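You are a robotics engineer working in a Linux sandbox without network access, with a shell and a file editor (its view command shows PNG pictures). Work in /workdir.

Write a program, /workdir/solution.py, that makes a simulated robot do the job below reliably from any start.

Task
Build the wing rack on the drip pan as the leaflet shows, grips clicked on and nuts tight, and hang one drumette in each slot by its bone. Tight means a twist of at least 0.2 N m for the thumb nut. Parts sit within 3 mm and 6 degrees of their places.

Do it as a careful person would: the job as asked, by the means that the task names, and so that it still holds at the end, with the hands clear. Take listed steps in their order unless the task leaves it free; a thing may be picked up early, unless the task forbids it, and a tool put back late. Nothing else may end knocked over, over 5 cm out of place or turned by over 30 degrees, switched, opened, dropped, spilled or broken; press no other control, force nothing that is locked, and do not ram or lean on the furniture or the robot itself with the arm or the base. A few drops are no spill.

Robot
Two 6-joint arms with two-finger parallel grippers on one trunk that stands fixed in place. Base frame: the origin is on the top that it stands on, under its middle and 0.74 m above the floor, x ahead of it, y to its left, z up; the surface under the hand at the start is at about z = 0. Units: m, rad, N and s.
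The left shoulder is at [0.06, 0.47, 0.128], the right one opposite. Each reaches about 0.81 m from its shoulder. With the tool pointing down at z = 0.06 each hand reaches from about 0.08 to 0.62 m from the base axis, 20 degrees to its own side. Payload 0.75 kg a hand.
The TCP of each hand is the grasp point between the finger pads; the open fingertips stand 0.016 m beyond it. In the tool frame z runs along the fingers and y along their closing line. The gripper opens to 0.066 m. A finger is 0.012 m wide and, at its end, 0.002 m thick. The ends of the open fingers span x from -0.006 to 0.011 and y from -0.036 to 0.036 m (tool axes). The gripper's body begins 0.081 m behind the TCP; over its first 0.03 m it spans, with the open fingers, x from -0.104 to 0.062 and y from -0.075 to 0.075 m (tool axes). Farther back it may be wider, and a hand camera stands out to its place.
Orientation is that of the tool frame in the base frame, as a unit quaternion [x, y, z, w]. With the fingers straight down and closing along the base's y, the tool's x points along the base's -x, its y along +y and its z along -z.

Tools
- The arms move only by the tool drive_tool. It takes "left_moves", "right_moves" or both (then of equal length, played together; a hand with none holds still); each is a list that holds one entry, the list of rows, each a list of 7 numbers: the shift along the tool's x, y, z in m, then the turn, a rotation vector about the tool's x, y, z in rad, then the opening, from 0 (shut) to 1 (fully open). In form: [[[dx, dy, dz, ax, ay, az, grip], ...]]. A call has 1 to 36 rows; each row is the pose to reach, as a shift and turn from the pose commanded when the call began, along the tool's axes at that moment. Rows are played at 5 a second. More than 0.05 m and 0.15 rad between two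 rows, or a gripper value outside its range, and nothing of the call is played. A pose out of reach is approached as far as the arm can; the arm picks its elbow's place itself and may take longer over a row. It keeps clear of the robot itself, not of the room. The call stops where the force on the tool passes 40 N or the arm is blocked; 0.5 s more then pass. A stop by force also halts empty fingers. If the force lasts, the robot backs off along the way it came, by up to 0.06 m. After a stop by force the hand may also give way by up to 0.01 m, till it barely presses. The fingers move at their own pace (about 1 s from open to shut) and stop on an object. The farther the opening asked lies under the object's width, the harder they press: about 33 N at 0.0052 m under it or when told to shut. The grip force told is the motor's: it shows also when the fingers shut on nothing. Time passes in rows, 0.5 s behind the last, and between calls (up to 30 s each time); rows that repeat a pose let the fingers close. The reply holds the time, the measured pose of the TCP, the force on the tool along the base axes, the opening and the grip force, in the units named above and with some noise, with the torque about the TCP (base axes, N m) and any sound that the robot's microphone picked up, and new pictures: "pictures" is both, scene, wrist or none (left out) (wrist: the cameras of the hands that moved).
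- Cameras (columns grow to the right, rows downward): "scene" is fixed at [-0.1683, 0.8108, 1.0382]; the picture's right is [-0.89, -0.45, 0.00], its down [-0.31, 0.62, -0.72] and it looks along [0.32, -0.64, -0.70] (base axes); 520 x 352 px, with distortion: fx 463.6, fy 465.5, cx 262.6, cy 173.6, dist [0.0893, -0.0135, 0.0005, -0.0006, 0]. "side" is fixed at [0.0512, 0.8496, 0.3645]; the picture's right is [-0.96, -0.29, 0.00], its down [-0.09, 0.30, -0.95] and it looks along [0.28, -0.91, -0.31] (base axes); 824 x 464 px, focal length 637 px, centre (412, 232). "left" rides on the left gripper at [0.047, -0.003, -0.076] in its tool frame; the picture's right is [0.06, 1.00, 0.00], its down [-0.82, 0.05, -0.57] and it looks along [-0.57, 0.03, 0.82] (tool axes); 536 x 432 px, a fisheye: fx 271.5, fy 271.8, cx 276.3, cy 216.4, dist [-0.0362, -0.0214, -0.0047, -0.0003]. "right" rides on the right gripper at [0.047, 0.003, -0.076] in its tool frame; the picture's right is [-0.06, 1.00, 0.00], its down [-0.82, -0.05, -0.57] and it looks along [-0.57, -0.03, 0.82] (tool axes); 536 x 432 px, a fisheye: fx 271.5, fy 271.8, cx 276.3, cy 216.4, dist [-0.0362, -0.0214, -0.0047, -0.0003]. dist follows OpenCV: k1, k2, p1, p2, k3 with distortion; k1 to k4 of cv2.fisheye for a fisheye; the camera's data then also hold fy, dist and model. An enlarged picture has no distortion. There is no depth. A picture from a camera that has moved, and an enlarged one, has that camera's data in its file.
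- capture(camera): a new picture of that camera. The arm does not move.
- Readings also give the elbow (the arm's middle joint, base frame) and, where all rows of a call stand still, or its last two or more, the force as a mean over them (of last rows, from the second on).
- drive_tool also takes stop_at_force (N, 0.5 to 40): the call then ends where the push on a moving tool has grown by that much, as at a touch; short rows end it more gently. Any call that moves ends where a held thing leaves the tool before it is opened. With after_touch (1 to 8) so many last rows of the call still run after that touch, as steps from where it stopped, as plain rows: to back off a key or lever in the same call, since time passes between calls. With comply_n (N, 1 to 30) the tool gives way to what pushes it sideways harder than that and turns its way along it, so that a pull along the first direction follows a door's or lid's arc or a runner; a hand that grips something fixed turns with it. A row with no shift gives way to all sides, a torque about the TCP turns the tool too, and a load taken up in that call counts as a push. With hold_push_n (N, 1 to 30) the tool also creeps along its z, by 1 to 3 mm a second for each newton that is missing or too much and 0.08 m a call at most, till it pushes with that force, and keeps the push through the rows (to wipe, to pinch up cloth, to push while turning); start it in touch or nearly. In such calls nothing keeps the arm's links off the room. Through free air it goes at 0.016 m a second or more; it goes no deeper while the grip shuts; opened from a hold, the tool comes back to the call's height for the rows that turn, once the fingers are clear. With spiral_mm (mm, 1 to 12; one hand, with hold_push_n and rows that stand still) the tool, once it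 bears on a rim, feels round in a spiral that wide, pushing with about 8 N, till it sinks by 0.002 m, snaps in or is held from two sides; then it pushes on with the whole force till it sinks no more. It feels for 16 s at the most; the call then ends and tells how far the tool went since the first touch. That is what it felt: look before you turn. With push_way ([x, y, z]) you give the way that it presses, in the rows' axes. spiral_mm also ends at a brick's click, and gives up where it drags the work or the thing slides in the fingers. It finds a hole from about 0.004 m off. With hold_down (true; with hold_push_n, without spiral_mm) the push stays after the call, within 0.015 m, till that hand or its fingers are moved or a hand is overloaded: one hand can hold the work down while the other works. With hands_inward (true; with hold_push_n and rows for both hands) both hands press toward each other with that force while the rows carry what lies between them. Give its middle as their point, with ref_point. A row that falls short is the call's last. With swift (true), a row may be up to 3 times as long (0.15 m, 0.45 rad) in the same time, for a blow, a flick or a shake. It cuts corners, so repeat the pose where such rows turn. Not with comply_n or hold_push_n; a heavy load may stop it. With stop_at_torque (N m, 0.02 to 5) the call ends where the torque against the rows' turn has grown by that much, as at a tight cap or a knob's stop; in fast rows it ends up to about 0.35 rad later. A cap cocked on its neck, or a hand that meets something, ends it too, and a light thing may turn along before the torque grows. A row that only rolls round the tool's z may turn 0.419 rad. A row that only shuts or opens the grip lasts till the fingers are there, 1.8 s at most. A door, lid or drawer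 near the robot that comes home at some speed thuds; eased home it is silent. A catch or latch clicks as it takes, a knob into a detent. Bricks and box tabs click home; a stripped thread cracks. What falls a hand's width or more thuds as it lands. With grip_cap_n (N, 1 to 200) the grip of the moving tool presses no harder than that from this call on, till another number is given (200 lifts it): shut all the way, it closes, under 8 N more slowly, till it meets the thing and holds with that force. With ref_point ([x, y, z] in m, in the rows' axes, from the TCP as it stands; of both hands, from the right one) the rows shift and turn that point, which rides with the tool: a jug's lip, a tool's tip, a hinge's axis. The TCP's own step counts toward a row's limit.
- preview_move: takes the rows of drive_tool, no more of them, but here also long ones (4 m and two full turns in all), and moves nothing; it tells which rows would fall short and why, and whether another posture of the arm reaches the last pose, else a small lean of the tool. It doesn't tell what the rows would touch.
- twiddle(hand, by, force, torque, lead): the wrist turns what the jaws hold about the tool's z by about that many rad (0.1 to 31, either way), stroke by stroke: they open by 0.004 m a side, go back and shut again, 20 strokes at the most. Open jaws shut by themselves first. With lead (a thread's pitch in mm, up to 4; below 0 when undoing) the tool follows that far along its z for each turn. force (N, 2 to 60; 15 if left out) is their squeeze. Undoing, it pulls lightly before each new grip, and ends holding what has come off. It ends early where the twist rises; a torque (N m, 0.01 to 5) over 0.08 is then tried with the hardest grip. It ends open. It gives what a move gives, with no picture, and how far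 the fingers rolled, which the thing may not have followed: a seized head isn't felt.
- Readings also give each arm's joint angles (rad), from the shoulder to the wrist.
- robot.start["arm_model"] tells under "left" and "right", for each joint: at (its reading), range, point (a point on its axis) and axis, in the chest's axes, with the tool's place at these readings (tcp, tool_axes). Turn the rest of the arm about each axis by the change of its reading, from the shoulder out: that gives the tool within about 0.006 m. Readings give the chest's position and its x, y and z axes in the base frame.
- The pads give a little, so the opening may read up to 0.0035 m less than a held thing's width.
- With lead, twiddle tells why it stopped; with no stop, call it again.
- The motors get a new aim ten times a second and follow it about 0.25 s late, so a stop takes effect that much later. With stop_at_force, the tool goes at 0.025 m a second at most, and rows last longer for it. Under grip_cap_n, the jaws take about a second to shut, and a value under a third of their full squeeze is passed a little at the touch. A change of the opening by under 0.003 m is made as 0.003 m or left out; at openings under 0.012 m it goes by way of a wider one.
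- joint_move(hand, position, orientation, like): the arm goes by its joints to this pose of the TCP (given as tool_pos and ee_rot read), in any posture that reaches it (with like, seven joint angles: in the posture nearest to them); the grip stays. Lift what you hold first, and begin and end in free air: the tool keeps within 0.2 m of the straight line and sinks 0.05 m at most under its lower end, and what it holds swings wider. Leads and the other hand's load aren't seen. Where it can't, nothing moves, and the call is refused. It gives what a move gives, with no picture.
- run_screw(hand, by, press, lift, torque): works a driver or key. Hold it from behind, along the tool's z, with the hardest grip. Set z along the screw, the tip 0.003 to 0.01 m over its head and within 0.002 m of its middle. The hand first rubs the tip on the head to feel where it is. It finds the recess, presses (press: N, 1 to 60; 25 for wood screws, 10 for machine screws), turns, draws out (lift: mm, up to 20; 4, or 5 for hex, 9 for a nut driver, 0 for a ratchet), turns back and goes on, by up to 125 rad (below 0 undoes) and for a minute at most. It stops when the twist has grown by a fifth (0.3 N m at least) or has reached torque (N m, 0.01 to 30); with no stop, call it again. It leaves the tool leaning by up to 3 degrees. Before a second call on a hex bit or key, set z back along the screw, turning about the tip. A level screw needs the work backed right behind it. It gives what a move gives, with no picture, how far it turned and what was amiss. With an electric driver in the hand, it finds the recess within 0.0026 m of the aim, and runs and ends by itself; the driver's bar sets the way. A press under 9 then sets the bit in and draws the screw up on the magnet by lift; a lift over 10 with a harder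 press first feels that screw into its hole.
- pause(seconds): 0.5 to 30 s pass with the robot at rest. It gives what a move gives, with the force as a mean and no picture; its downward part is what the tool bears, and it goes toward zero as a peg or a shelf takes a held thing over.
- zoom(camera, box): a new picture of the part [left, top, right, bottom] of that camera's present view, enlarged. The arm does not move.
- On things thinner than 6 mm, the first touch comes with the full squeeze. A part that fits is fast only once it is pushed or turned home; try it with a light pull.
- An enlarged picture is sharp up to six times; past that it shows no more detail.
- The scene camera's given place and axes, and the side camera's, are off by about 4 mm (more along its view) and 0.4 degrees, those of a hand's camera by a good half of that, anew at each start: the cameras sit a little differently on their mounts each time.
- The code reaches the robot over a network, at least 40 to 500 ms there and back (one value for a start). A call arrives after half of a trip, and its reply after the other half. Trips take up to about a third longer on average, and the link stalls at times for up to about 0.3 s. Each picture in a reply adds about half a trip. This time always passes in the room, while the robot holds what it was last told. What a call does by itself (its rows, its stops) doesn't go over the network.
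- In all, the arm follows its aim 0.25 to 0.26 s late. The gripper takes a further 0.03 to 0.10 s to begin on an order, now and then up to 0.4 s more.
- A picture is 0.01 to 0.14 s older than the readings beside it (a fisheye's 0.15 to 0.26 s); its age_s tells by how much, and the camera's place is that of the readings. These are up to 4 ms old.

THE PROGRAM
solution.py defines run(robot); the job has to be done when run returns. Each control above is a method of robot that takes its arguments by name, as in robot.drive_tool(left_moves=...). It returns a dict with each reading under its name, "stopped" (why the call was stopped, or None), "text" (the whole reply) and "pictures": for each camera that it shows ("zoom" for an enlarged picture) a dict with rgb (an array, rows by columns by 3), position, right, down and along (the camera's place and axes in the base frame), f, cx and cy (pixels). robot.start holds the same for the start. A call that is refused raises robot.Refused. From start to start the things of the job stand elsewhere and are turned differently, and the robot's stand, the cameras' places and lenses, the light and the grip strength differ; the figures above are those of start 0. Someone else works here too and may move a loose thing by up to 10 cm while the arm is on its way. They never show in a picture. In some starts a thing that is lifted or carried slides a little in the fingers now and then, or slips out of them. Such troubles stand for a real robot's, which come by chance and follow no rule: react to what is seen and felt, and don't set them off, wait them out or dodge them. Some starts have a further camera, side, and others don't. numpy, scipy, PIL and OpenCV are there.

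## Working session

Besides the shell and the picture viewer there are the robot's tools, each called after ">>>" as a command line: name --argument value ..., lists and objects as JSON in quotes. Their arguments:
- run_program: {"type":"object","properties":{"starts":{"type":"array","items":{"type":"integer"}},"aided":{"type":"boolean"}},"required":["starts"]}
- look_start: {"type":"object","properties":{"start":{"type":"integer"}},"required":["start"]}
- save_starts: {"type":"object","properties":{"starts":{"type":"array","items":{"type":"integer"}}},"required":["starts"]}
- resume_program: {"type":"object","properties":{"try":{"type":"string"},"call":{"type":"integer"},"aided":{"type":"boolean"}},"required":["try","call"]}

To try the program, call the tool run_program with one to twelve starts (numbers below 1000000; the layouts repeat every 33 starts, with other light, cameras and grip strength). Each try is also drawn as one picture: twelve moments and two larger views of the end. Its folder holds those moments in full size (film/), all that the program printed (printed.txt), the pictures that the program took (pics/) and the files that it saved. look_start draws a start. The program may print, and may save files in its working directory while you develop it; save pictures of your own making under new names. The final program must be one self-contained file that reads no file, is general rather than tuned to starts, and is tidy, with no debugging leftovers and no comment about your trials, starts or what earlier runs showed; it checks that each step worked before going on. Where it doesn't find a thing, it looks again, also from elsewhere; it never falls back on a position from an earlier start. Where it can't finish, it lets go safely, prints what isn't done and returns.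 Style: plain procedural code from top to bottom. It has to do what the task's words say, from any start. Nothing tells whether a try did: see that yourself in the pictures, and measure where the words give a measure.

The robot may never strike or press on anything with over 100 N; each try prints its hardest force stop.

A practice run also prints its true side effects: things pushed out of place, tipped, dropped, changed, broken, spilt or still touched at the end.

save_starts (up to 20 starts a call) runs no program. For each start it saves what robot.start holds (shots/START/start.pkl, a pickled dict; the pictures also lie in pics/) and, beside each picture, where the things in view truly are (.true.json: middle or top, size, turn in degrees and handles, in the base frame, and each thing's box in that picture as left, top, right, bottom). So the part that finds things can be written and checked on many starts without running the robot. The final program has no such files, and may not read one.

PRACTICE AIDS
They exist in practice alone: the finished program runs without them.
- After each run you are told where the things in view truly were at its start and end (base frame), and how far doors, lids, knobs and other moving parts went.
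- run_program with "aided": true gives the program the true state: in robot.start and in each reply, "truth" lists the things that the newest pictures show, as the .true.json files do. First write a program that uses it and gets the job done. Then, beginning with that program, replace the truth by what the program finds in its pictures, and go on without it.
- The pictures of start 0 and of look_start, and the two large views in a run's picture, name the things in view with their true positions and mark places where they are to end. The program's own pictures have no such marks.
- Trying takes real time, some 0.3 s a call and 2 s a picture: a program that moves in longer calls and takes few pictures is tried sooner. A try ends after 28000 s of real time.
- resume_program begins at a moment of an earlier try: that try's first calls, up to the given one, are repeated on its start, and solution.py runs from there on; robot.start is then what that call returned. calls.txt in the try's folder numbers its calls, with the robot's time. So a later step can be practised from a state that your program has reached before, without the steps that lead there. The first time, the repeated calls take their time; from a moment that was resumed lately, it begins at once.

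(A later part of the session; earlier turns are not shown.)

View /workdir/v/a.png

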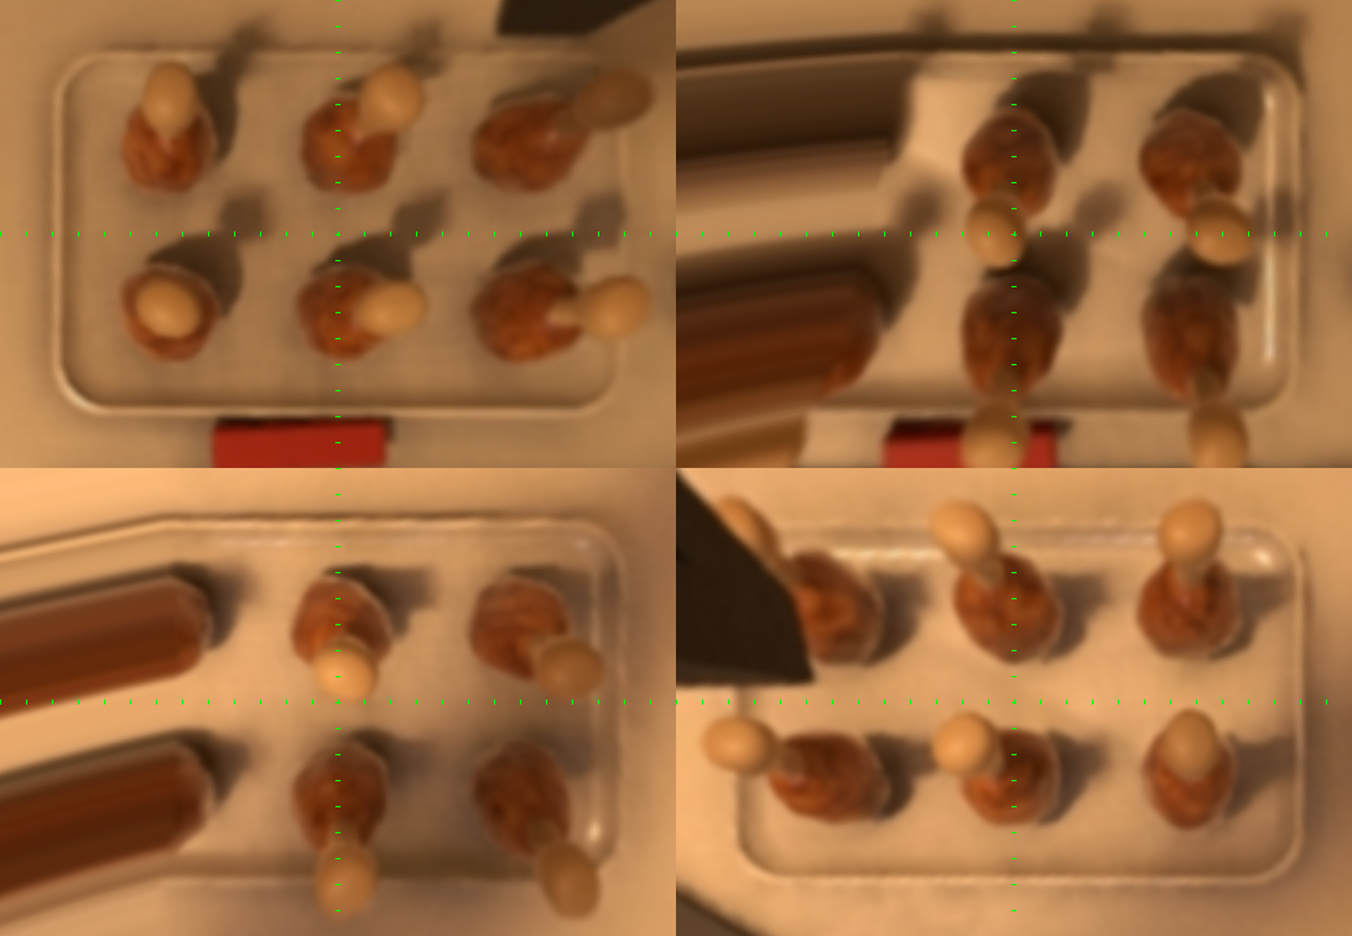

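```bash
cd /workdir && wc -l src/*.py src_bak3/*.py && cat build.sh && cat src/00*.py src/10_base.py
```

```text
   322 src/10_base.py
   230 src/20_shapes.py
   266 src/30_vision.py
   301 src/40_motion.py
    23 src/45_setup.py
   368 src/50_find.py
   286 src/60_handle.py
   261 src/70_job.py
    14 src/80_main.py
   105 src/90_dev.py
   286 src_bak3/10_base.py
   212 src_bak3/20_shapes.py
   235 src_bak3/30_vision.py
   256 src_bak3/40_motion.py
    23 src_bak3/45_setup.py
   283 src_bak3/50_find.py
   286 src_bak3/60_handle.py
   261 src_bak3/70_job.py
    14 src_bak3/80_main.py
    99 src_bak3/90_dev.py
  4131 total
#!/bin/bash
# build.sh [dev] : joins src into solution.py
cd /workdir
{ for f in src/[0-8]*.py; do cat $f; printf '\n\n'; done; [ "$1" = dev ] && cat src/90_dev.py; [ -n "$2" ] && cat $2; } > solution.py
python -m py_compile solution.py && wc -l solution.py
from functools import lru_cache
from itertools import product

import cv2
import numpy as np
from scipy.spatial import ConvexHull
from scipy.spatial.transform import Rotation

MM = 0.001
DEG = np.pi / 180
UP = np.array([0.0, 0.0, 1.0])
HANDS = ("left", "right")
ALL_ROUND = range(0, 360, 30)
PAD = np.array([0.0, 0.0, 0.006])   # the point in the tool frame about which a held thing may pivot
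RANDOM = np.random.default_rng(0)

LINK = {}     # the robot and its latest readings
ARM = {}      # per hand: joint model, calibration, what it was told last
BELIEF = {}   # all estimated poses and offsets, with their joint covariance
THINGS = []   # the estimates that stand for things on the table
FIXTURES = []  # (pose, shape) of what never moves


# ---------------------------------------------------------------- geometry

def unit(v):
    v = np.asarray(v, float)
    return v / (np.linalg.norm(v, axis=-1, keepdims=True) + 1e-12)


def norm(v):
    return float(np.linalg.norm(v))


def skew(v):
    return np.array([[0, -v[2], v[1]], [v[2], 0, -v[0]], [-v[1], v[0], 0.0]])


def turn(vector):
    return cv2.Rodrigues(np.asarray(vector, float))[0]


def turn_vector(rot):
    return Rotation.from_matrix(rot).as_rotvec()


def spin(angle):
    return turn([0, 0, angle])


def wrap(angle, period=2 * np.pi):
    return (angle + period / 2) % period - period / 2


def ramp(value, zero, one):
    return np.clip((value - zero) / (one - zero), 0, 1)


def bearing(v):
    return float(np.arctan2(v[1], v[0]))


def flat(v):
    return np.array([v[0], v[1], 0.0])


def turn_onto(a, b):
    """The rotation vector of the shortest turn from direction a to direction b."""
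    axis = np.cross(a, b)
    return unit(axis) * np.arctan2(norm(axis), np.dot(a, b))


def orthonormal(rot):
    u, _, vt = np.linalg.svd(rot)
    return u @ vt


def compose(a, b):
    return a[0] + a[1] @ b[0], a[1] @ b[1]


def inverse(a):
    return -a[1].T @ a[0], a[1].T


def turned_by(pose, yaw):
    return pose[0], pose[1] @ spin(yaw)


def raised(pose, height):
    return pose[0] + height * UP, pose[1]


def tilt_of(rot):
    return float(np.arccos(np.clip(rot[2, 2], -1, 1)))


def tilted(toward, tilt):
    return spin(toward) @ turn([0, tilt, 0])


def pointing_down(yaw, pitch=0.0):
    """Tool axes. At yaw 0 the camera side faces -x; a positive pitch swings the fingers away from it."""
    return spin(yaw) @ np.diag([-1.0, 1.0, -1.0]) @ turn([0, -pitch, 0])


def yaw_and_lean(rot):
    lean = turn_onto(-UP, rot[:, 2])
    return bearing(-(turn(-lean) @ rot)[:, 0]), lean


# ---------------------------------------------------------------- kinematics

JOINTS = [0, 1, 3, 4, 5, 6]
WRIST_TO_TCP = 0.2
UPPER_ARM, FOREARM, WRIST_REACH = 0.306, 0.3, 0.599
ELBOW_ROOM = 0.07   # how far outward of its shoulder an elbow may swing: a wall may stand there


def forward(hand, q):
    """Tool position and axes, and each joint's axis and a point on it."""
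    model = ARM[hand]["model"]
    rot, shift, axes, points = np.eye(3), np.zeros(3), [], []
    for axis, point, change in zip(model["axis"], model["point"], q - model["at"]):
        axes.append(rot @ axis)
        points.append(rot @ point + shift)
        step = turn(axis * change)
        shift = shift + rot @ (point - step @ point)
        rot = rot @ step
    return rot @ model["tcp"] + shift, rot @ model["rot"], np.array(axes), np.array(points)


def jacobian(axes, points, about):
    return np.vstack([np.cross(axes, about - points).T, axes.T])


def solve_joints(hand, pose, q):
    for _ in range(40):
        pos, rot, axes, points = forward(hand, q)
        error = np.r_[pose[0] - pos, turn_vector(pose[1] @ rot.T)]
        if np.abs(error).max() < 2e-6:
            break
        jac = jacobian(axes, points, pos)
        step = np.linalg.solve(jac.T @ jac + 1e-6 * np.eye(6), jac.T @ error)
        q = q + step * min(1.0, 0.3 / (np.abs(step).max() + 1e-12))
    return q


def read_pose(hand):
    reading = LINK["reading"]
    return np.array(reading[hand + "_tool_pos"]), Rotation.from_quat(reading[hand + "_ee_rot"]).as_matrix()


def read_joints(hand):
    return solve_joints(hand, read_pose(hand), np.array(LINK["reading"][hand + "_joint angles"])[JOINTS])


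def opening(hand):
    return LINK["reading"][hand + "_grip_width"]


def tool_pose(hand):
    """Where the tool truly is, by the readings and the calibration."""
    return forward(hand, read_joints(hand) + ARM[hand]["offsets"]["value"])[:2]


def other(hand):
    return HANDS[hand == "left"]


def side_of(hand):
    return 1 if hand == "left" else -1


def shoulder(hand):
    return ARM[hand]["model"]["point"][1]


def wrist_of(hand, pose):
    return pose[0] - WRIST_TO_TCP * pose[1][:, 2] - shoulder(hand)


def reach_limits(hand, wrist):
    """The least and greatest level distance from the shoulder for a wrist at this height and bearing."""
    back = min(ELBOW_ROOM / max(-side_of(hand) * unit(flat(wrist))[1], 1e-6), 0.16)
    least = np.sqrt(max(FOREARM ** 2 - (wrist[2] - np.sqrt(UPPER_ARM ** 2 - back ** 2)) ** 2, 0)) - back
    return max(least, 0.125), np.sqrt(max(WRIST_REACH ** 2 - wrist[2] ** 2, 0.02))


def spare_reach(hand, pose):
    wrist = wrist_of(hand, pose)
    least, greatest = reach_limits(hand, wrist)
    return min(norm(wrist[:2]) - least, greatest - norm(wrist[:2]))


def within_reach(hand, pose):
    """The pose, shifted toward or away from the shoulder if the arm needs that."""
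    wrist = wrist_of(hand, pose)
    return pose[0] - flat(wrist) + np.clip(norm(wrist[:2]), *reach_limits(hand, wrist)) * unit(flat(wrist)), pose[1]


def roll_of(hand, pose):
    """About how far the wrist has to roll for this pose."""
    return wrap(yaw_and_lean(pose[1])[0] - bearing(wrist_of(hand, pose)))


def bend_of(hand, pose):
    """The angle between forearm and tool at this pose."""
    wrist = wrist_of(hand, pose)
    span = norm(wrist)
    slope = np.arcsin(wrist[2] / span) - np.arccos(min((FOREARM ** 2 + span ** 2 - UPPER_ARM ** 2) / (2 * FOREARM * span), 1))
    return np.arccos(np.clip((np.cos(slope) * unit(flat(wrist)) + np.sin(slope) * UP) @ pose[1][:, 2], -1, 1))


def can_reach(hand, pose):
    return spare_reach(hand, pose) >= 0 and abs(roll_of(hand, pose)) < 160 * DEG and 20 * DEG < bend_of(hand, pose) < 121 * DEG


# ---------------------------------------------------------------- cameras

def camera_pose(picture):
    axes = np.column_stack([picture["right"], picture["down"], picture["along"]])
    return np.array(picture["position"], float), orthonormal(axes)


def to_pixels(lens, points):
    """Points in the camera's axes to pixels."""
    x, y, z = points[..., 0], points[..., 1], points[..., 2]
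    if lens.get("model") == "fisheye":
        radius = np.hypot(x, y) + 1e-9
        angle = np.minimum(np.arctan2(radius, z), 1.35)
        k, square = lens["dist"], angle * angle
        scale = angle * (1 + square * (k[0] + square * (k[1] + square * (k[2] + square * k[3])))) / radius
    else:
        scale = 1 / np.maximum(z, 1e-4)
    return np.stack([lens["f"] * x * scale + lens["cx"], lens.get("fy", lens["f"]) * y * scale + lens["cy"]], -1)


def to_rays(lens, pixels):
    pixels = np.asarray(pixels, float)
    a = (pixels[..., 0] - lens["cx"]) / lens["f"]
    b = (pixels[..., 1] - lens["cy"]) / lens.get("fy", lens["f"])
    if lens.get("model") != "fisheye":
        return unit(np.stack([a, b, np.ones_like(a)], -1))
    bent, k = np.hypot(a, b) + 1e-9, lens["dist"]
    angle = bent
    for _ in range(10):
        square = np.minimum(angle, 1.35) ** 2
        angle = bent / (1 + square * (k[0] + square * (k[1] + square * (k[2] + square * k[3]))))
    return np.stack([a / bent * np.sin(angle), b / bent * np.sin(angle), np.cos(angle)], -1)


# ---------------------------------------------------------------- what is believed

def new_estimate(sigma, **fields):
    size, count = len(BELIEF["cov"]), len(sigma)
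    BELIEF["cov"] = np.pad(BELIEF["cov"], (0, count))
    estimate = dict(fields, index=np.arange(size, size + count))
    BELIEF["estimates"].append(estimate)
    forget(estimate, sigma)
    return estimate


def twists_of(pos, rot):
    """How small changes of a pose, given along the axes rot, move things in the base frame."""
    return np.block([[rot, skew(pos) @ rot], [np.zeros((3, 3)), rot]])


def forget(estimate, sigma, pivot=(0, 0, 0)):
    """Cut an estimate loose from all others and give it this uncertainty, its turns being about the pivot."""
    index, cov, root = estimate["index"], BELIEF["cov"], twists_of(pivot, np.eye(3)) * sigma
    cov[index, :] = cov[:, index] = 0
    cov[np.ix_(index, index)] = root @ root.T


def loosen(estimate, sigma):
    index = estimate["index"]
    BELIEF["cov"][index, index] += np.square(sigma)


def nudged(value, step):
    if isinstance(value, tuple):
        return value[0] + step[:3], turn(step[3:]) @ value[1]
    return value + step


def spread(xy, z=0.2, yaw=0.0, lean=0.1):
    """Standard deviations of a pose, given in mm and degrees."""
    x, y = np.broadcast_to(xy, 2)
    return np.array([x * MM, y * MM, z * MM, lean * DEG, lean * DEG, max(yaw, 0.01) * DEG])


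def new_thing(name, shape):
    THINGS.append(new_estimate(spread(1), name=name, shape=shape, value=None, hand=None, seat=None, plan=None,
                               home=None, inspected=False, lost=False))


def named(name):
    return [thing for thing in THINGS if thing["name"] == name]


def set_thing(thing, pose, sigma, hand=None):
    """Say where a thing is: in the base frame or, with hand, in that tool's frame."""
    thing["value"], thing["hand"] = (np.array(pose[0], float), pose[1]), hand
    forget(thing, sigma, PAD - pose[0] if hand else flat(pose[1] @ thing["shape"]["middle"]))


def pose_of(thing):
    return compose(tool_pose(thing["hand"]), thing["value"]) if thing["hand"] else thing["value"]


def spot_on(thing, x=0.0, y=0.0, z=0.0):
    pos, rot = pose_of(thing)
    return pos + rot @ [x, y, z]


def middle_of(thing):
    return spot_on(thing, *thing["shape"]["middle"])


def heading(thing):
    return bearing(pose_of(thing)[1][:, 0])cat: 'src/00*.py': No such file or directory
```

```bash
cd /workdir && cat src/20_shapes.py
```

```text
# ---------------------------------------------------------------- shapes of the parts
# A shape is a table of edge points and a list of convex solids. Sizes are written in mm.
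# Each edge point lies between two faces, its side and its cap; its cue tells how the colour
# changes from the cap outward.

POINT, ALONG, SIDE, CAP, CUE = (slice(k, k + 3) for k in range(0, 15, 3))
RADIUS, KIND, FINE = 15, 16, 17
SHARP, SMOOTH, MARKED = 0, 1, 2   # cue only as an outline; shows only as an outline; cue from any side
ANY, DARKER, BRIGHTER = (0, 0, 0), (-0.4, -0.4, -0.2), (0.4, 0.4, 0.2)
WARMER, GREENER, LESS_RED = (1.6, 0, -1.0), (0, 0.8, 0.2), (-1.0, 1.0, 0)


def edge_points(points, side, cap, cue=ANY, radius=0.0, kind=SHARP, fine=False):
    side, cap = (unit(np.broadcast_to(normal, np.shape(points))) for normal in (side, cap))
    rest = np.tile([*cue, radius * MM, kind, fine], (len(points), 1))
    return np.hstack([(points - radius * (side + cap)) * MM, unit(np.cross(cap, side)), side, cap, rest])


def line(a, b, side, cap, step, **style):
    a, b = np.array(a, float), np.array(b, float)
    count = max(1, round(norm(b - a) / step))
    return edge_points(a + (np.arange(count)[:, None] + 0.5) / count * (b - a), side, cap, **style)


def outward_and_up(pair, outward):
    return pair[0] * outward + pair[1] * UP


def loop(corners, z, step, side=(1, 0), cap=(0, 1), closed=True, **style):
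    """A level polygon, counterclockwise; side and cap are given as (outward, upward)."""
    corners = np.c_[corners, np.full(len(corners), z)]
    pairs = list(zip(corners, np.roll(corners, -1, 0)))[:None if closed else -1]
    return np.vstack([line(a, b, *(outward_and_up(face, unit(np.cross(b - a, UP))) for face in (side, cap)),
                           step, **style) for a, b in pairs])


def circle(r, z, count, side=(1, 0), cap=(0, 1), **style):
    angles = (np.arange(count) + 0.5) / count * 2 * np.pi
    outward = np.c_[np.cos(angles), np.sin(angles), np.zeros(count)]
    return edge_points(r * outward + z * UP, outward_and_up(side, outward), outward_and_up(cap, outward), **style)


def rectangle(x, y, corner=0.0):
    signs = ((1, -1), (1, 1), (-1, 1), (-1, -1))
    arcs = np.linspace(-np.pi / 2, 0, 5 if corner else 1)
    return [(sx * (x - corner) + corner * np.cos(a + k * np.pi / 2), sy * (y - corner) + corner * np.sin(a + k * np.pi / 2))
            for k, (sx, sy) in enumerate(signs) for a in arcs]


def prism(corners, *heights):
    return np.array([(x, y, z) for x, y in corners for z in heights], float)


def lathe(profile, count=32):
    angles = np.arange(count) / count * 2 * np.pi
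    return np.array([(r * np.cos(a), r * np.sin(a), z) for r, z in profile for a in angles])


def body_edges(points, step, sharp=True, **style):
    """The edges of the convex body round these points."""
    hull, rows = ConvexHull(points), []
    for face, others in enumerate(hull.neighbors):
        for other in others[others > face]:
            side, cap = hull.equations[face, :3], hull.equations[other, :3]
            if side @ cap < 0.99999:
                a, b = points[np.intersect1d(hull.simplices[face], hull.simplices[other])]
                rows.append(line(a, b, side, cap, step, kind=SHARP if sharp and side @ cap < 0.5 else SMOOTH, **style))
    return np.vstack(rows)


def shifted(edges, shift=(0, 0, 0), angle=0.0):
    edges = edges.copy()
    edges[:, :12] = (edges[:, :12].reshape(-1, 4, 3) @ spin(angle).T).reshape(-1, 12)
    edges[:, POINT] += np.array(shift) * MM
    return edges


def both_ends(edges):
    edges = np.vstack(edges)
    return np.vstack([edges, shifted(edges, angle=np.pi)])


def make_shape(edges, bodies=()):
    """bulk holds a few points all over the shape, for judging clearances; corners its outermost ones."""
    edges = np.vstack(edges)
    bodies = [np.array(body) * MM for body in bodies]
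    solids = [np.unique(ConvexHull(body).equations.round(7), axis=0) for body in bodies]
    balls = [(body.mean(0), np.linalg.norm(body - body.mean(0), axis=1).max() + MM) for body in bodies]
    points = np.vstack(bodies + [edges[:, POINT]])
    bulk = points[np.unique((points / (5 * MM)).round(), axis=0, return_index=True)[1]]
    return dict(edges=edges, solids=solids, balls=balls, bulk=bulk, size=np.linalg.norm(bulk, axis=1).max(),
                corners=points[ConvexHull(points).vertices], middle=bulk[:, 2].mean() * UP)


def lowest_of(pose, shape):
    return pose[0][2] + (shape["corners"] @ pose[1][2]).min()


def resting(shape, rot, point):
    """The pose in which a shape, turned so, rests on this point's level with its middle over it."""
    return point - flat(rot @ shape["middle"]) - lowest_of((np.zeros(3), rot), shape) * UP, rot


def square(half):
    return rectangle(half, half)


def box(x, y, z):
    return np.array([(a, b, c) for a in x for b in y for c in z], float)


SOCKET_X, SOCKET_TOP, RIB_Y, RIB_TOP, TAB_TOP, RING_TOP, PAN_FLOOR = 136.0, 38.0, 98.0, 26.5, 15.6, 12.3, 4.0
GRIP_HEIGHT, CUP_HEIGHT, SHOULDER, STUD_TOP, NUT_HEIGHT = 18.0, 28.0, 106.0, 124.0, 17.0
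PLATE_TOP, HANDLE_TOP, SLOT_PITCH, SLOT_END, SLOT_SEAT, PLATE_EDGE = 4.0, 20.0, 42.0, 24.0, 29.7, 51.0
KNOB_FOOT, KNOB_TOP = 67.5, 84.0
INWARD, SLOPE_IN, UNDERSIDE = (-1, 0), (-1, 1), (0, -1)


def pan_shape():
    hole = dict(cue=DARKER, kind=MARKED, fine=True)
    socket = np.vstack([loop(square(12.45), SOCKET_TOP, 3), loop(square(9.86), SOCKET_TOP, 3, SLOPE_IN, fine=True),
                        loop(square(8.3), SOCKET_TOP - 2.4, 3, INWARD, SLOPE_IN, **hole)])
    tab = loop([(36, 88), (36, 108), (-36, 108), (-36, 88)], TAB_TOP, 4, closed=False, cue=WARMER, radius=0.5, kind=SMOOTH)
    rib = np.vstack([loop(rectangle(24, 1), RIB_TOP, 4, (1, 1), fine=True),
                     loop(rectangle(24, 2), RIB_TOP - 1.5, 4, (1, 0), (1, 1), **hole)])
    edges = [loop(rectangle(154.6, 84.5, 14), 19.7, 6, cue=WARMER, radius=1, kind=SMOOTH),
             both_ends([shifted(socket, (SOCKET_X, 0, 0)), tab, shifted(rib, (0, RIB_Y, 0))]),
             circle(28.1, RING_TOP, 40, cue=DARKER, kind=MARKED), circle(25, RING_TOP, 40, SLOPE_IN, fine=True),
             circle(23.5, RING_TOP - 1.5, 40, INWARD, SLOPE_IN, **hole)]
    bodies = [prism(square(12.45), 0, SOCKET_TOP - 3) + (SOCKET_X, 0, 0), box((-35, 35), (84, 107), (12, TAB_TOP - 0.5))]
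    return make_shape(edges, [body * (side, side, 1) for body in bodies for side in (1, -1)])


def grip_shape():
    body, cap, seam, rounded = rectangle(31, 9), rectangle(33, 9, 3.3), 10.5, dict(radius=3.1, kind=SMOOTH)
    corners = [line((x, y, 0), (x, y, seam), (x, 0, 0), (0, y, 0), 2, cue=LESS_RED) for x, y in body]
    return make_shape([loop(cap, GRIP_HEIGHT, 2, cue=LESS_RED, **rounded), loop(cap, seam, 2, cap=UNDERSIDE, **rounded),
                       loop(body, seam, 2), loop(body, 0, 2, cap=UNDERSIDE, cue=LESS_RED), *corners],
                      [prism(rectangle(32, 8), seam + 1, GRIP_HEIGHT - 1), prism(body, 0, seam)])


def flanks(body, step, **style):
    """The outline of a round body's side."""
    edges = body_edges(body, step, **style)
    return edges[edges[:, KIND] == SMOOTH]


def cup_shape():
    wall = lathe([(22.5, 0), (22.5, CUP_HEIGHT)], 48)
    return make_shape([circle(22.5, CUP_HEIGHT, 60), circle(19.55, CUP_HEIGHT, 60, INWARD),
                       circle(22.5, 0, 60, cap=UNDERSIDE), flanks(wall, 3)], [wall])


def post_shape():
    shaft, stud = prism(square(8), 0, SHOULDER), lathe([(3, SHOULDER + 1), (3, STUD_TOP - 1), (2.1, STUD_TOP)], 16)
    corner = line([8, 8, 2], [8, 8, SHOULDER - 2], [1, 0, 0], [0, 1, 0], 3, radius=0.3, kind=SMOOTH)
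    return make_shape([loop(square(8), SHOULDER, 1.5), loop(square(8), 0, 1.5, cap=UNDERSIDE),
                       body_edges(stud, 1.5, sharp=False), circle(2.1, STUD_TOP, 16, (1, 1), fine=True)]
                      + [shifted(corner, angle=k * np.pi / 2) for k in range(4)], [shaft, stud])


def nut_shape():
    head, collar = lathe([(13.1, 5.5), (13.1, NUT_HEIGHT)], 24), lathe([(7, 0), (7, 5.5)], 16)
    hole = dict(cue=DARKER, kind=MARKED, fine=True)
    return make_shape([circle(13.1, NUT_HEIGHT, 48, cue=BRIGHTER), circle(13.1, 5.5, 48, cap=UNDERSIDE, cue=BRIGHTER),
                       flanks(head, 2, cue=BRIGHTER), circle(7, 0, 24, cap=UNDERSIDE), flanks(collar, 2),
                       circle(3.1, NUT_HEIGHT, 20, INWARD, **hole), circle(3.4, 0, 20, INWARD, UNDERSIDE, **hole)],
                      [head, collar])


def plate_shape():
    end, edge, mouth = 149, PLATE_EDGE, PLATE_EDGE - 7
    corners, teeth = [(end, SLOT_END), (end, mouth), (end - 5, edge)], [end]
    for x in (2.5 - np.arange(6)) * SLOT_PITCH:
        corners += [(x + 10.9, edge), (x + 5.9, mouth), (x + 5.9, SLOT_END),
                    (x - 5.9, SLOT_END), (x - 5.9, mouth), (x - 10.9, edge)]
        teeth += [x + 5.9, x - 5.9]
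    corners += [(5 - end, edge), (-end, mouth), (-end, -SLOT_END)]
    hole = shifted(circle(4, PLATE_TOP, 20, INWARD, cue=DARKER, kind=MARKED), (SOCKET_X, 0, 0))
    bodies = [prism(rectangle(59.3, 2.4), 0, HANDLE_TOP), prism(rectangle(end, SLOT_END), 0, PLATE_TOP - 1)]
    bodies += [box(pair, (2 - edge, edge - 2), (0, PLATE_TOP - 1)) for pair in np.reshape(teeth + [-end], (-1, 2))]
    return make_shape([both_ends([loop(corners, PLATE_TOP, 4, closed=False), hole]),
                       loop(rectangle(59.3, 2.4), HANDLE_TOP, 3.3)], bodies)


def drumette_shape(yaw=None):
    """Meat and knuckle are oval, their long axis at this yaw; without one, round."""
    def oval(rings, count):
        sizes = [((a + b) / 2, (a + b) / 2, z) if yaw is None else (a, b, z) for a, b, z in rings]
        return np.vstack([lathe([(1, 1)], count) * size for size in sizes]) @ spin(yaw or 0).T

    meat = oval([(10, 9.5, 0), (15.1, 13.7, 4.2), (17.2, 16, 10), (18.1, 16.8, 20), (16.1, 14.4, 31.5), (11.7, 11, 40.6), (6, 5.6, 48)], 20)
    knob = oval([(4.5, 4.5, KNOB_FOOT), (8.2, 8.3, 69.3), (9, 8.4, 71.3), (10, 8.2, 75), (9.4, 7.7, 80), (6.7, 5.5, 83.2), (2.5, 2, KNOB_TOP)], 24)
    neck = lathe([(4.7, 48), (4.3, KNOB_FOOT)], 16)
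    return make_shape([body_edges(meat, 5, sharp=False, cue=GREENER), body_edges(neck, 2.5, sharp=False),
                       body_edges(knob, 1.5, sharp=False)], [meat, neck, knob])


def leaflet_shape():
    """The leaflet on its stand: its outline, its darkest drawing, and the walls behind and beside it."""
    face = np.vstack([loop(rectangle(152.5, 211), 0, 12, cue=DARKER),
                      shifted(loop(rectangle(27.5, 49.5, 4), 0, 4, cue=BRIGHTER, kind=MARKED), (-107, -98.5, 0))])
    face = shifted(face, (152.5, 0, 0))
    face[:, :12] = (face[:, :12].reshape(-1, 4, 3) @ turn([0, -60 * DEG, 0]).T).reshape(-1, 12)
    stand = np.array([(x, y, z) for x, z in ((0, -3), (153, 262), (200, 262), (200, -3)) for y in (-211, 211)], float)
    return make_shape([shifted(face, (0, 0, 3))], [stand, box((200, 300), (-800, 800), (0, 700)), box((-700, 300), (-790, -690), (0, 700))])


def plain_shape(*bodies):
    """Something that only stands in the way."""
    return make_shape([body_edges(body, 12) for body in bodies], bodies)


@lru_cache(maxsize=None)
def fingers_shape(width):
    """Both fingers in the tool frame, at an opening in whole mm."""
    sections = ((16, (-2.1, 8), 1.5), (-38, (-19, 19), 25), (-60, (-27, 24), 32), (-81, (-22, 26), 36))
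    finger = np.vstack([box(xs, (0, thickness), [z]) for z, xs, thickness in sections])
    knuckle = box((0, 26), (5, 30), (-46, -81))
    return plain_shape(*((body + (0, width / 2, 0)) * (1, side, 1) for body in (finger, knuckle) for side in (1, -1)))


HAND_BODY = plain_shape(box((-32, 26), (-76, 76), (-74, -110)), box((-105, -25), (-25, 25), (-90, -150)),
                        box((20, 63), (-9, 9), (-65, -98)), lathe([(30, -110), (46, -140), (46, -230)], 8))
SHAPES = dict(pan=pan_shape(), grip=grip_shape(), cup=cup_shape(), post=post_shape(), plate=plate_shape(),
              nut=nut_shape(), drumette=drumette_shape(), leaflet=leaflet_shape(),
              board=plain_shape(box((-234, 66), (-54, 54), (-8, 0)), *(prism(square(13), 0, 20) + (x, 0, 0) for x in (-44, 44))),
              rest=plain_shape(box((-150, 150), (-54, 54), (-20, -1))))
OVAL_DRUMETTES = [drumette_shape(yaw * DEG) for yaw in range(0, 180, 30)]
PAN_BULK = plain_shape(box((-155, 155), (-85, 85), (0, 20)), box((-36, 36), (-108, 108), (12, 33)))
```

```bash
cd /workdir && cat src/30_vision.py
```

```text
# ---------------------------------------------------------------- fitting shapes to pictures

SHAKE = spread(0.3, 0.4, 0.08, 0.12)   # what the calibrated arm model misses from one pose to the next


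def make_view(hand, picture):
    """A picture with what is needed to compare it with the beliefs."""
    arm = ARM[hand]
    joints = {h: read_joints(h) for h in HANDS}
    joints[hand] = solve_joints(hand, compose(camera_pose(picture), inverse(arm["given_mount"])), joints[hand])
    lens = {key: picture[key] for key in arm["lens"] if key in picture}
    image = cv2.GaussianBlur(picture["rgb"].astype(np.float32), (0, 0), 0.7)
    return dict(hand=hand, lens=lens, image=image, joints=joints, opening={h: opening(h) for h in HANDS})


def locate(estimate, view, hand):
    """An estimate's pose when the view was taken, and a list of (estimate, twists) that move it."""
    if not hand:
        return estimate["value"], [(estimate, twists_of(estimate["value"][0], np.eye(3)))]
    offsets = ARM[hand]["offsets"]
    pos, rot, axes, points = forward(hand, view["joints"][hand] + offsets["value"])
    moves = [(offsets, jacobian(axes, points, np.zeros(3)))]
    if hand == view["hand"] and "shake" in view:
        moves.append((view["shake"], twists_of(pos, np.eye(3))))
        pos, rot = nudged((pos, rot), view["shake"]["value"])
    pose = compose((pos, rot), estimate["value"])
    return pose, moves + [(estimate, twists_of(pose[0], rot))]


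def eye(view):
    return locate(ARM[view["hand"]]["mount"], view, view["hand"])[0]


def project(view, points, camera=None):
    pos, rot = camera or eye(view)
    return to_pixels(view["lens"], (points - pos) @ rot)


def solids_of(thing, pose, shape):
    """A shape's solids in the base frame, as (thing, planes, middle, radius)."""
    found = []
    for planes, (middle, radius) in zip(shape["solids"], shape["balls"]):
        normals = planes[:, :3] @ pose[1].T
        found.append((thing, np.c_[normals, planes[:, 3] - normals @ pose[0]], pose[0] + pose[1] @ middle, radius))
    return found


def blockers(view):
    """The convex solids that may hide something in this view."""
    placed = [(thing, locate(thing, view, thing["hand"])[0], thing["shape"]) for thing in THINGS if thing["value"] is not None]
    for hand in HANDS:
        pose = forward(hand, view["joints"][hand] + ARM[hand]["offsets"]["value"])[:2]
        placed.append((None, pose, fingers_shape(round(view["opening"][hand] / MM))))
        if hand != view["hand"]:
            placed.append((None, pose, HAND_BODY))
    return [solid for one in placed + [(None, *fixture) for fixture in FIXTURES] for solid in solids_of(*one)]


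def hidden(points, camera, solids, owner=None):
    result = np.zeros(len(points), bool)
    if not solids:
        return result
    middles, radii = np.array([solid[2] for solid in solids]) - camera, np.array([solid[3] for solid in solids])
    near = (middles ** 2).sum(1) - (unit(points - camera) @ middles.T).clip(0) ** 2 < radii ** 2
    for k in np.flatnonzero(near.any(0)):
        (thing, planes), some = solids[k][:2], points[near[:, k]]
        outside = some @ planes[:, :3].T + planes[:, 3] + (0.5 * MM if owner and thing is owner else -0.7 * MM)
        rate = (camera - some) @ planes[:, :3].T
        at = -outside / np.where(np.abs(rate) < 1e-12, 1e-12, rate)
        enter = np.where(rate < 0, at, 0).max(1).clip(0, None)
        leave = np.where(rate >= 0, at, 1).min(1).clip(None, 1)
        result[near[:, k]] |= enter < leave
    return result


def in_picture(view, pixels, margin=4):
    height, width = view["image"].shape[:2]
    inside = ((pixels > margin) & (pixels < [width - 1 - margin, height - 1 - margin])).all(-1)
    if view["lens"].get("model") == "fisheye":
        inside &= np.hypot(pixels[..., 0] - view["lens"]["cx"], pixels[..., 1] - view["lens"]["cy"]) < 255
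    return inside


def expected_edges(view, thing, solids):
    """The edge points of a thing that should show: its own coordinates, pixels, normals and colour cues."""
    edges = thing["shape"]["edges"]
    pos, rot = locate(thing, view, thing["hand"])[0]
    camera = eye(view)
    sight = unit((camera[0] - pos) @ rot - edges[:, POINT])
    side, cap = (sight * edges[:, SIDE]).sum(1), (sight * edges[:, CAP]).sum(1)
    outline = side * cap < 0
    shows = np.where(edges[:, KIND] == SMOOTH, outline, np.maximum(side, cap) > 0.05)
    if view["lens"]["f"] < 400:
        shows &= edges[:, FINE] == 0
    edges, outline = edges[shows], outline[shows]
    outward = unit(np.cross(edges[:, ALONG], sight[shows])) * np.sign(cap[shows])[:, None]
    own = edges[:, POINT] + edges[:, [RADIUS]] * outward
    points = own @ rot.T + pos
    pixels = project(view, points, camera)
    along = project(view, points + 1e-4 * edges[:, ALONG] @ rot.T, camera) - pixels
    normals = unit(along[:, ::-1] * [-1, 1])
    away = project(view, points + 1e-4 * outward @ rot.T, camera) - pixels
    normals *= np.sign((away * normals).sum(1))[:, None]
    keep = in_picture(view, pixels) & (np.abs((sight[shows] * edges[:, ALONG]).sum(1)) < 0.97)
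    keep[keep] = ~hidden(points[keep], camera[0], solids, thing)
    cues = edges[:, CUE] * (outline | (edges[:, KIND] == MARKED))[:, None]
    return own[keep], pixels[keep], normals[keep], cues[keep]


def sample(image, pixels):
    pixels = pixels.astype(np.float32)
    return cv2.remap(image, pixels[..., 0], pixels[..., 1], cv2.INTER_LINEAR, borderMode=cv2.BORDER_REPLICATE)


def edge_peaks(view, pixels, normals, cues, span):
    """Strength and exact place of the edges found along each normal, within span pixels."""
    steps = np.arange(-span - 2, span + 3)
    line = pixels[:, None] + steps[None, :, None] * normals[:, None]
    along = (normals[:, ::-1] * [-1, 1])[:, None]
    profile = sum(sample(view["image"], line + k * along) for k in (-2.6, -1.3, 0, 1.3, 2.6)) / 5
    window = np.ones((1, 9), np.uint8)
    level = cv2.dilate(profile, window) + cv2.erode(profile, window) + 24
    slope = (profile[:, 2:] - profile[:, :-2]) / level[:, 1:-1]
    score = np.where(cues.any(1)[:, None], (slope * cues[:, None]).sum(2), np.sqrt((slope ** 2).mean(2)))
    before, here, after = score[:, :-2], score[:, 1:-1], score[:, 2:]
    strength = np.where((here >= before) & (here > after) & (here > 0.012), here / (np.abs(here) + 0.04), 0)
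    return strength, steps[2:-2] + np.clip(0.5 * (before - after) / (before - 2 * here + after - 1e-9), -0.5, 0.5)


def best_shift(slopes, strength, centre, weight):
    """Annealed random search for the step, in standard deviations, that lays most points on edges."""
    count, size = strength.shape
    _, gains, ways = np.linalg.svd(slopes / np.sqrt(count), full_matrices=False)
    used = max(1, min(10, int((gains > 0.4).sum())))
    gains, ways = gains[:used], ways[:used]
    moves, centre = (ways @ slopes.T).astype(np.float32), ways @ centre
    tries = centre + RANDOM.standard_normal((2400, used))
    tries[0] = 0
    width = max(1.0, norm(gains) / 3)
    for width in list(np.geomspace(width, 0.9, int(np.log(width / 0.9) * 4) + 3)) + [0.9]:
        table = np.zeros(strength.shape, np.float32)
        for k in range(-int(2.5 * width), int(2.5 * width) + 1):
            table = np.maximum(table, np.roll(strength, k, 1) * np.float32(np.exp(-0.5 * (k / width) ** 2)))
        table[:, [0, -1]] = 0
        at = np.clip((tries.astype(np.float32) @ moves + size / 2).astype(np.int32), 0, size - 1)
        score = table.ravel()[at + np.arange(count) * size] @ weight - 0.5 * ((tries - centre) ** 2).sum(1)
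        best = tries[np.argsort(-score)[:70]]
        scatter = RANDOM.standard_normal((70 * 13, used)) / np.sqrt(4 + used * (gains / width) ** 2)
        tries = np.vstack([best, np.repeat(best, 13, 0) + scatter * RANDOM.uniform(0.3, 1.5, (70 * 13, 1))])
    return best[0] @ ways


def compare(views, things, solids, columns):
    """For each view and thing: the expected edges, and how far each moves with every estimated number."""
    found = []
    for view, blocking in zip(views, solids):
        camera, camera_moves = locate(ARM[view["hand"]]["mount"], view, view["hand"])
        for number, thing in enumerate(things):
            own, pixels, normals, cues = expected_edges(view, thing, blocking)
            if not len(own):
                continue
            (pos, rot), moves = locate(thing, view, thing["hand"])
            points = own @ rot.T + pos
            rate = np.stack([((project(view, points + 1e-5 * axis, camera) - pixels) * normals).sum(1) * 1e5
                             for axis in np.eye(3)], 1)
            twists = np.zeros((6, len(BELIEF["cov"])))
            for sign, movers in ((1, moves), (-1, camera_moves)):
                for estimate, twist in movers:
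                    twists[:, estimate["index"]] += sign * twist
            slopes = np.c_[rate, np.cross(points, rate)] @ twists[:, columns]
            found.append(dict(view=view, number=number, pixels=pixels, normals=normals, cues=cues, slopes=slopes))
    return found


def match(views, things, need=np.inf):
    """Lay things on the edges in these views. The beliefs change only if each has its needed share of edges found.

    Returns for each thing that share, the number of edge points that should show, and its pose.
    """
    kept = len(BELIEF["estimates"]), len(BELIEF["cov"])
    shakes = {}
    for view in views:
        key = view["hand"], tuple(view["joints"][view["hand"]].round(3))
        view["shake"] = shakes[key] = shakes.get(key) or new_estimate(SHAKE, value=np.zeros(6))
    hands = sorted({view["hand"] for view in views} | {thing["hand"] for thing in things if thing["hand"]})
    active = list(things) + list(shakes.values()) + [ARM[hand][part] for hand in hands for part in ("offsets", "mount")]
    columns = np.concatenate([estimate["index"] for estimate in active])
    before = [estimate["value"] for estimate in active]
    root = np.linalg.cholesky(BELIEF["cov"][np.ix_(columns, columns)])
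    shift, information = np.zeros(len(columns)), np.eye(len(columns))
    shares, counts = np.zeros(len(things)), np.zeros(len(things))
    for width in (None, None, 2.0, 1.3, 1.0):
        if width != 1.3:
            solids = [blockers(view) for view in views]
        found = compare(views, things, solids, columns)
        if not found:
            break
        slopes = np.vstack([item["slopes"] for item in found]) @ root
        number = np.concatenate([np.full(len(item["pixels"]), item["number"]) for item in found])
        reach = np.percentile(np.linalg.norm(slopes, axis=1), 80)
        span = 5 if width else int(np.clip(3 * reach, 6, 70))
        peaks = [edge_peaks(item["view"], item["pixels"], item["normals"], item["cues"], span) for item in found]
        strength, place = (np.vstack(part) for part in zip(*peaks))
        counts = np.bincount(number, minlength=len(things))
        if width is None:
            weight = np.minimum(0.4, 50 / counts[number]).astype(np.float32)
            shift = shift + best_shift(slopes, strength, -shift, weight)
        else:
            step, rows = np.zeros(len(columns)), np.arange(len(slopes))
            for _ in range(3):
                near = strength * np.exp(-0.5 * ((place - (slopes @ step)[:, None]) / width) ** 2)
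                pick = near.argmax(1)
                weight = near[rows, pick] * np.minimum(2.0, 150 / counts[number])
                information = np.eye(len(columns)) + slopes.T @ (slopes * weight[:, None])
                step = np.linalg.solve(information, slopes.T @ (weight * place[rows, pick]) - shift)
            shift = shift + step
            shares = np.bincount(number, near[rows, pick], len(things)) / np.maximum(counts, 25)
        steps = np.split(root @ shift, np.cumsum([len(estimate["index"]) for estimate in active]))
        for estimate, value, step in zip(active, before, steps):
            estimate["value"] = nudged(value, step)
    results = [dict(share=share, count=count, pose=thing["value"]) for thing, share, count in zip(things, shares, counts)]
    for estimate, value in zip(active, before):
        estimate["value"] = value
    if (shares >= need).all():
        gain = np.linalg.solve(root, BELIEF["cov"][columns]).T
        for estimate in BELIEF["estimates"]:
            if estimate["value"] is not None:
                estimate["value"] = nudged(estimate["value"], gain[estimate["index"]] @ shift)
        BELIEF["cov"] = BELIEF["cov"] - gain @ (np.eye(len(columns)) - np.linalg.inv(information)) @ gain.T
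    for view in views:
        del view["shake"]
    del BELIEF["estimates"][kept[0]:]
    BELIEF["cov"] = BELIEF["cov"][:kept[1], :kept[1]].copy()
    return results


def need_of(thing):
    return 0.29 if thing["name"] == "drumette" else 0.38


def fit(views, things, need=None):
    """Tells whether all the things were found where they are believed to be; if so, the beliefs are made exact."""
    needs = np.array([need or need_of(thing) for thing in things])
    return all(result["share"] >= least for result, least in zip(match(views, things, needs), needs))


def fit_best(views, things, guesses, sure=1.0, need=None):
    """Fit with that guess (pose, sigma) for the first thing which shows best. The first guess is the likeliest.

    No more are tried after the second once one has a sure share of its edges found.
    """
    thing, tried = things[0], []
    for pose, sigma in guesses if len(guesses) > 1 else ():
        set_thing(thing, pose, sigma, thing["hand"])
        result = match(views, things)[0]
        tried.append(dict(result, guess=(result["pose"] if tried else pose, sigma),
                          evidence=(result["share"] - (0.29 if tried else 0.25)) * result["count"]))
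        if len(tried) > 1 and max(one["share"] for one in tried) > sure:
            break
    best = max(tried, key=lambda one: (one["share"] > (need or need_of(thing)), one["evidence"]), default=dict(guess=guesses[0]))
    if tried: note("best", thing["name"], [one is best for one in tried].index(True), "of", len(tried), "first", tried[0]["share"], round(tried[0]["evidence"]), "top", [(k, float(round(tried[k]["share"], 2)), round(tried[k]["evidence"])) for k in np.argsort([-one["evidence"] for one in tried])[:3].tolist()])
    set_thing(thing, *best["guess"], thing["hand"])
    if fit(views, things, need):
        return True
    set_thing(thing, *guesses[0], thing["hand"])
    return False
```

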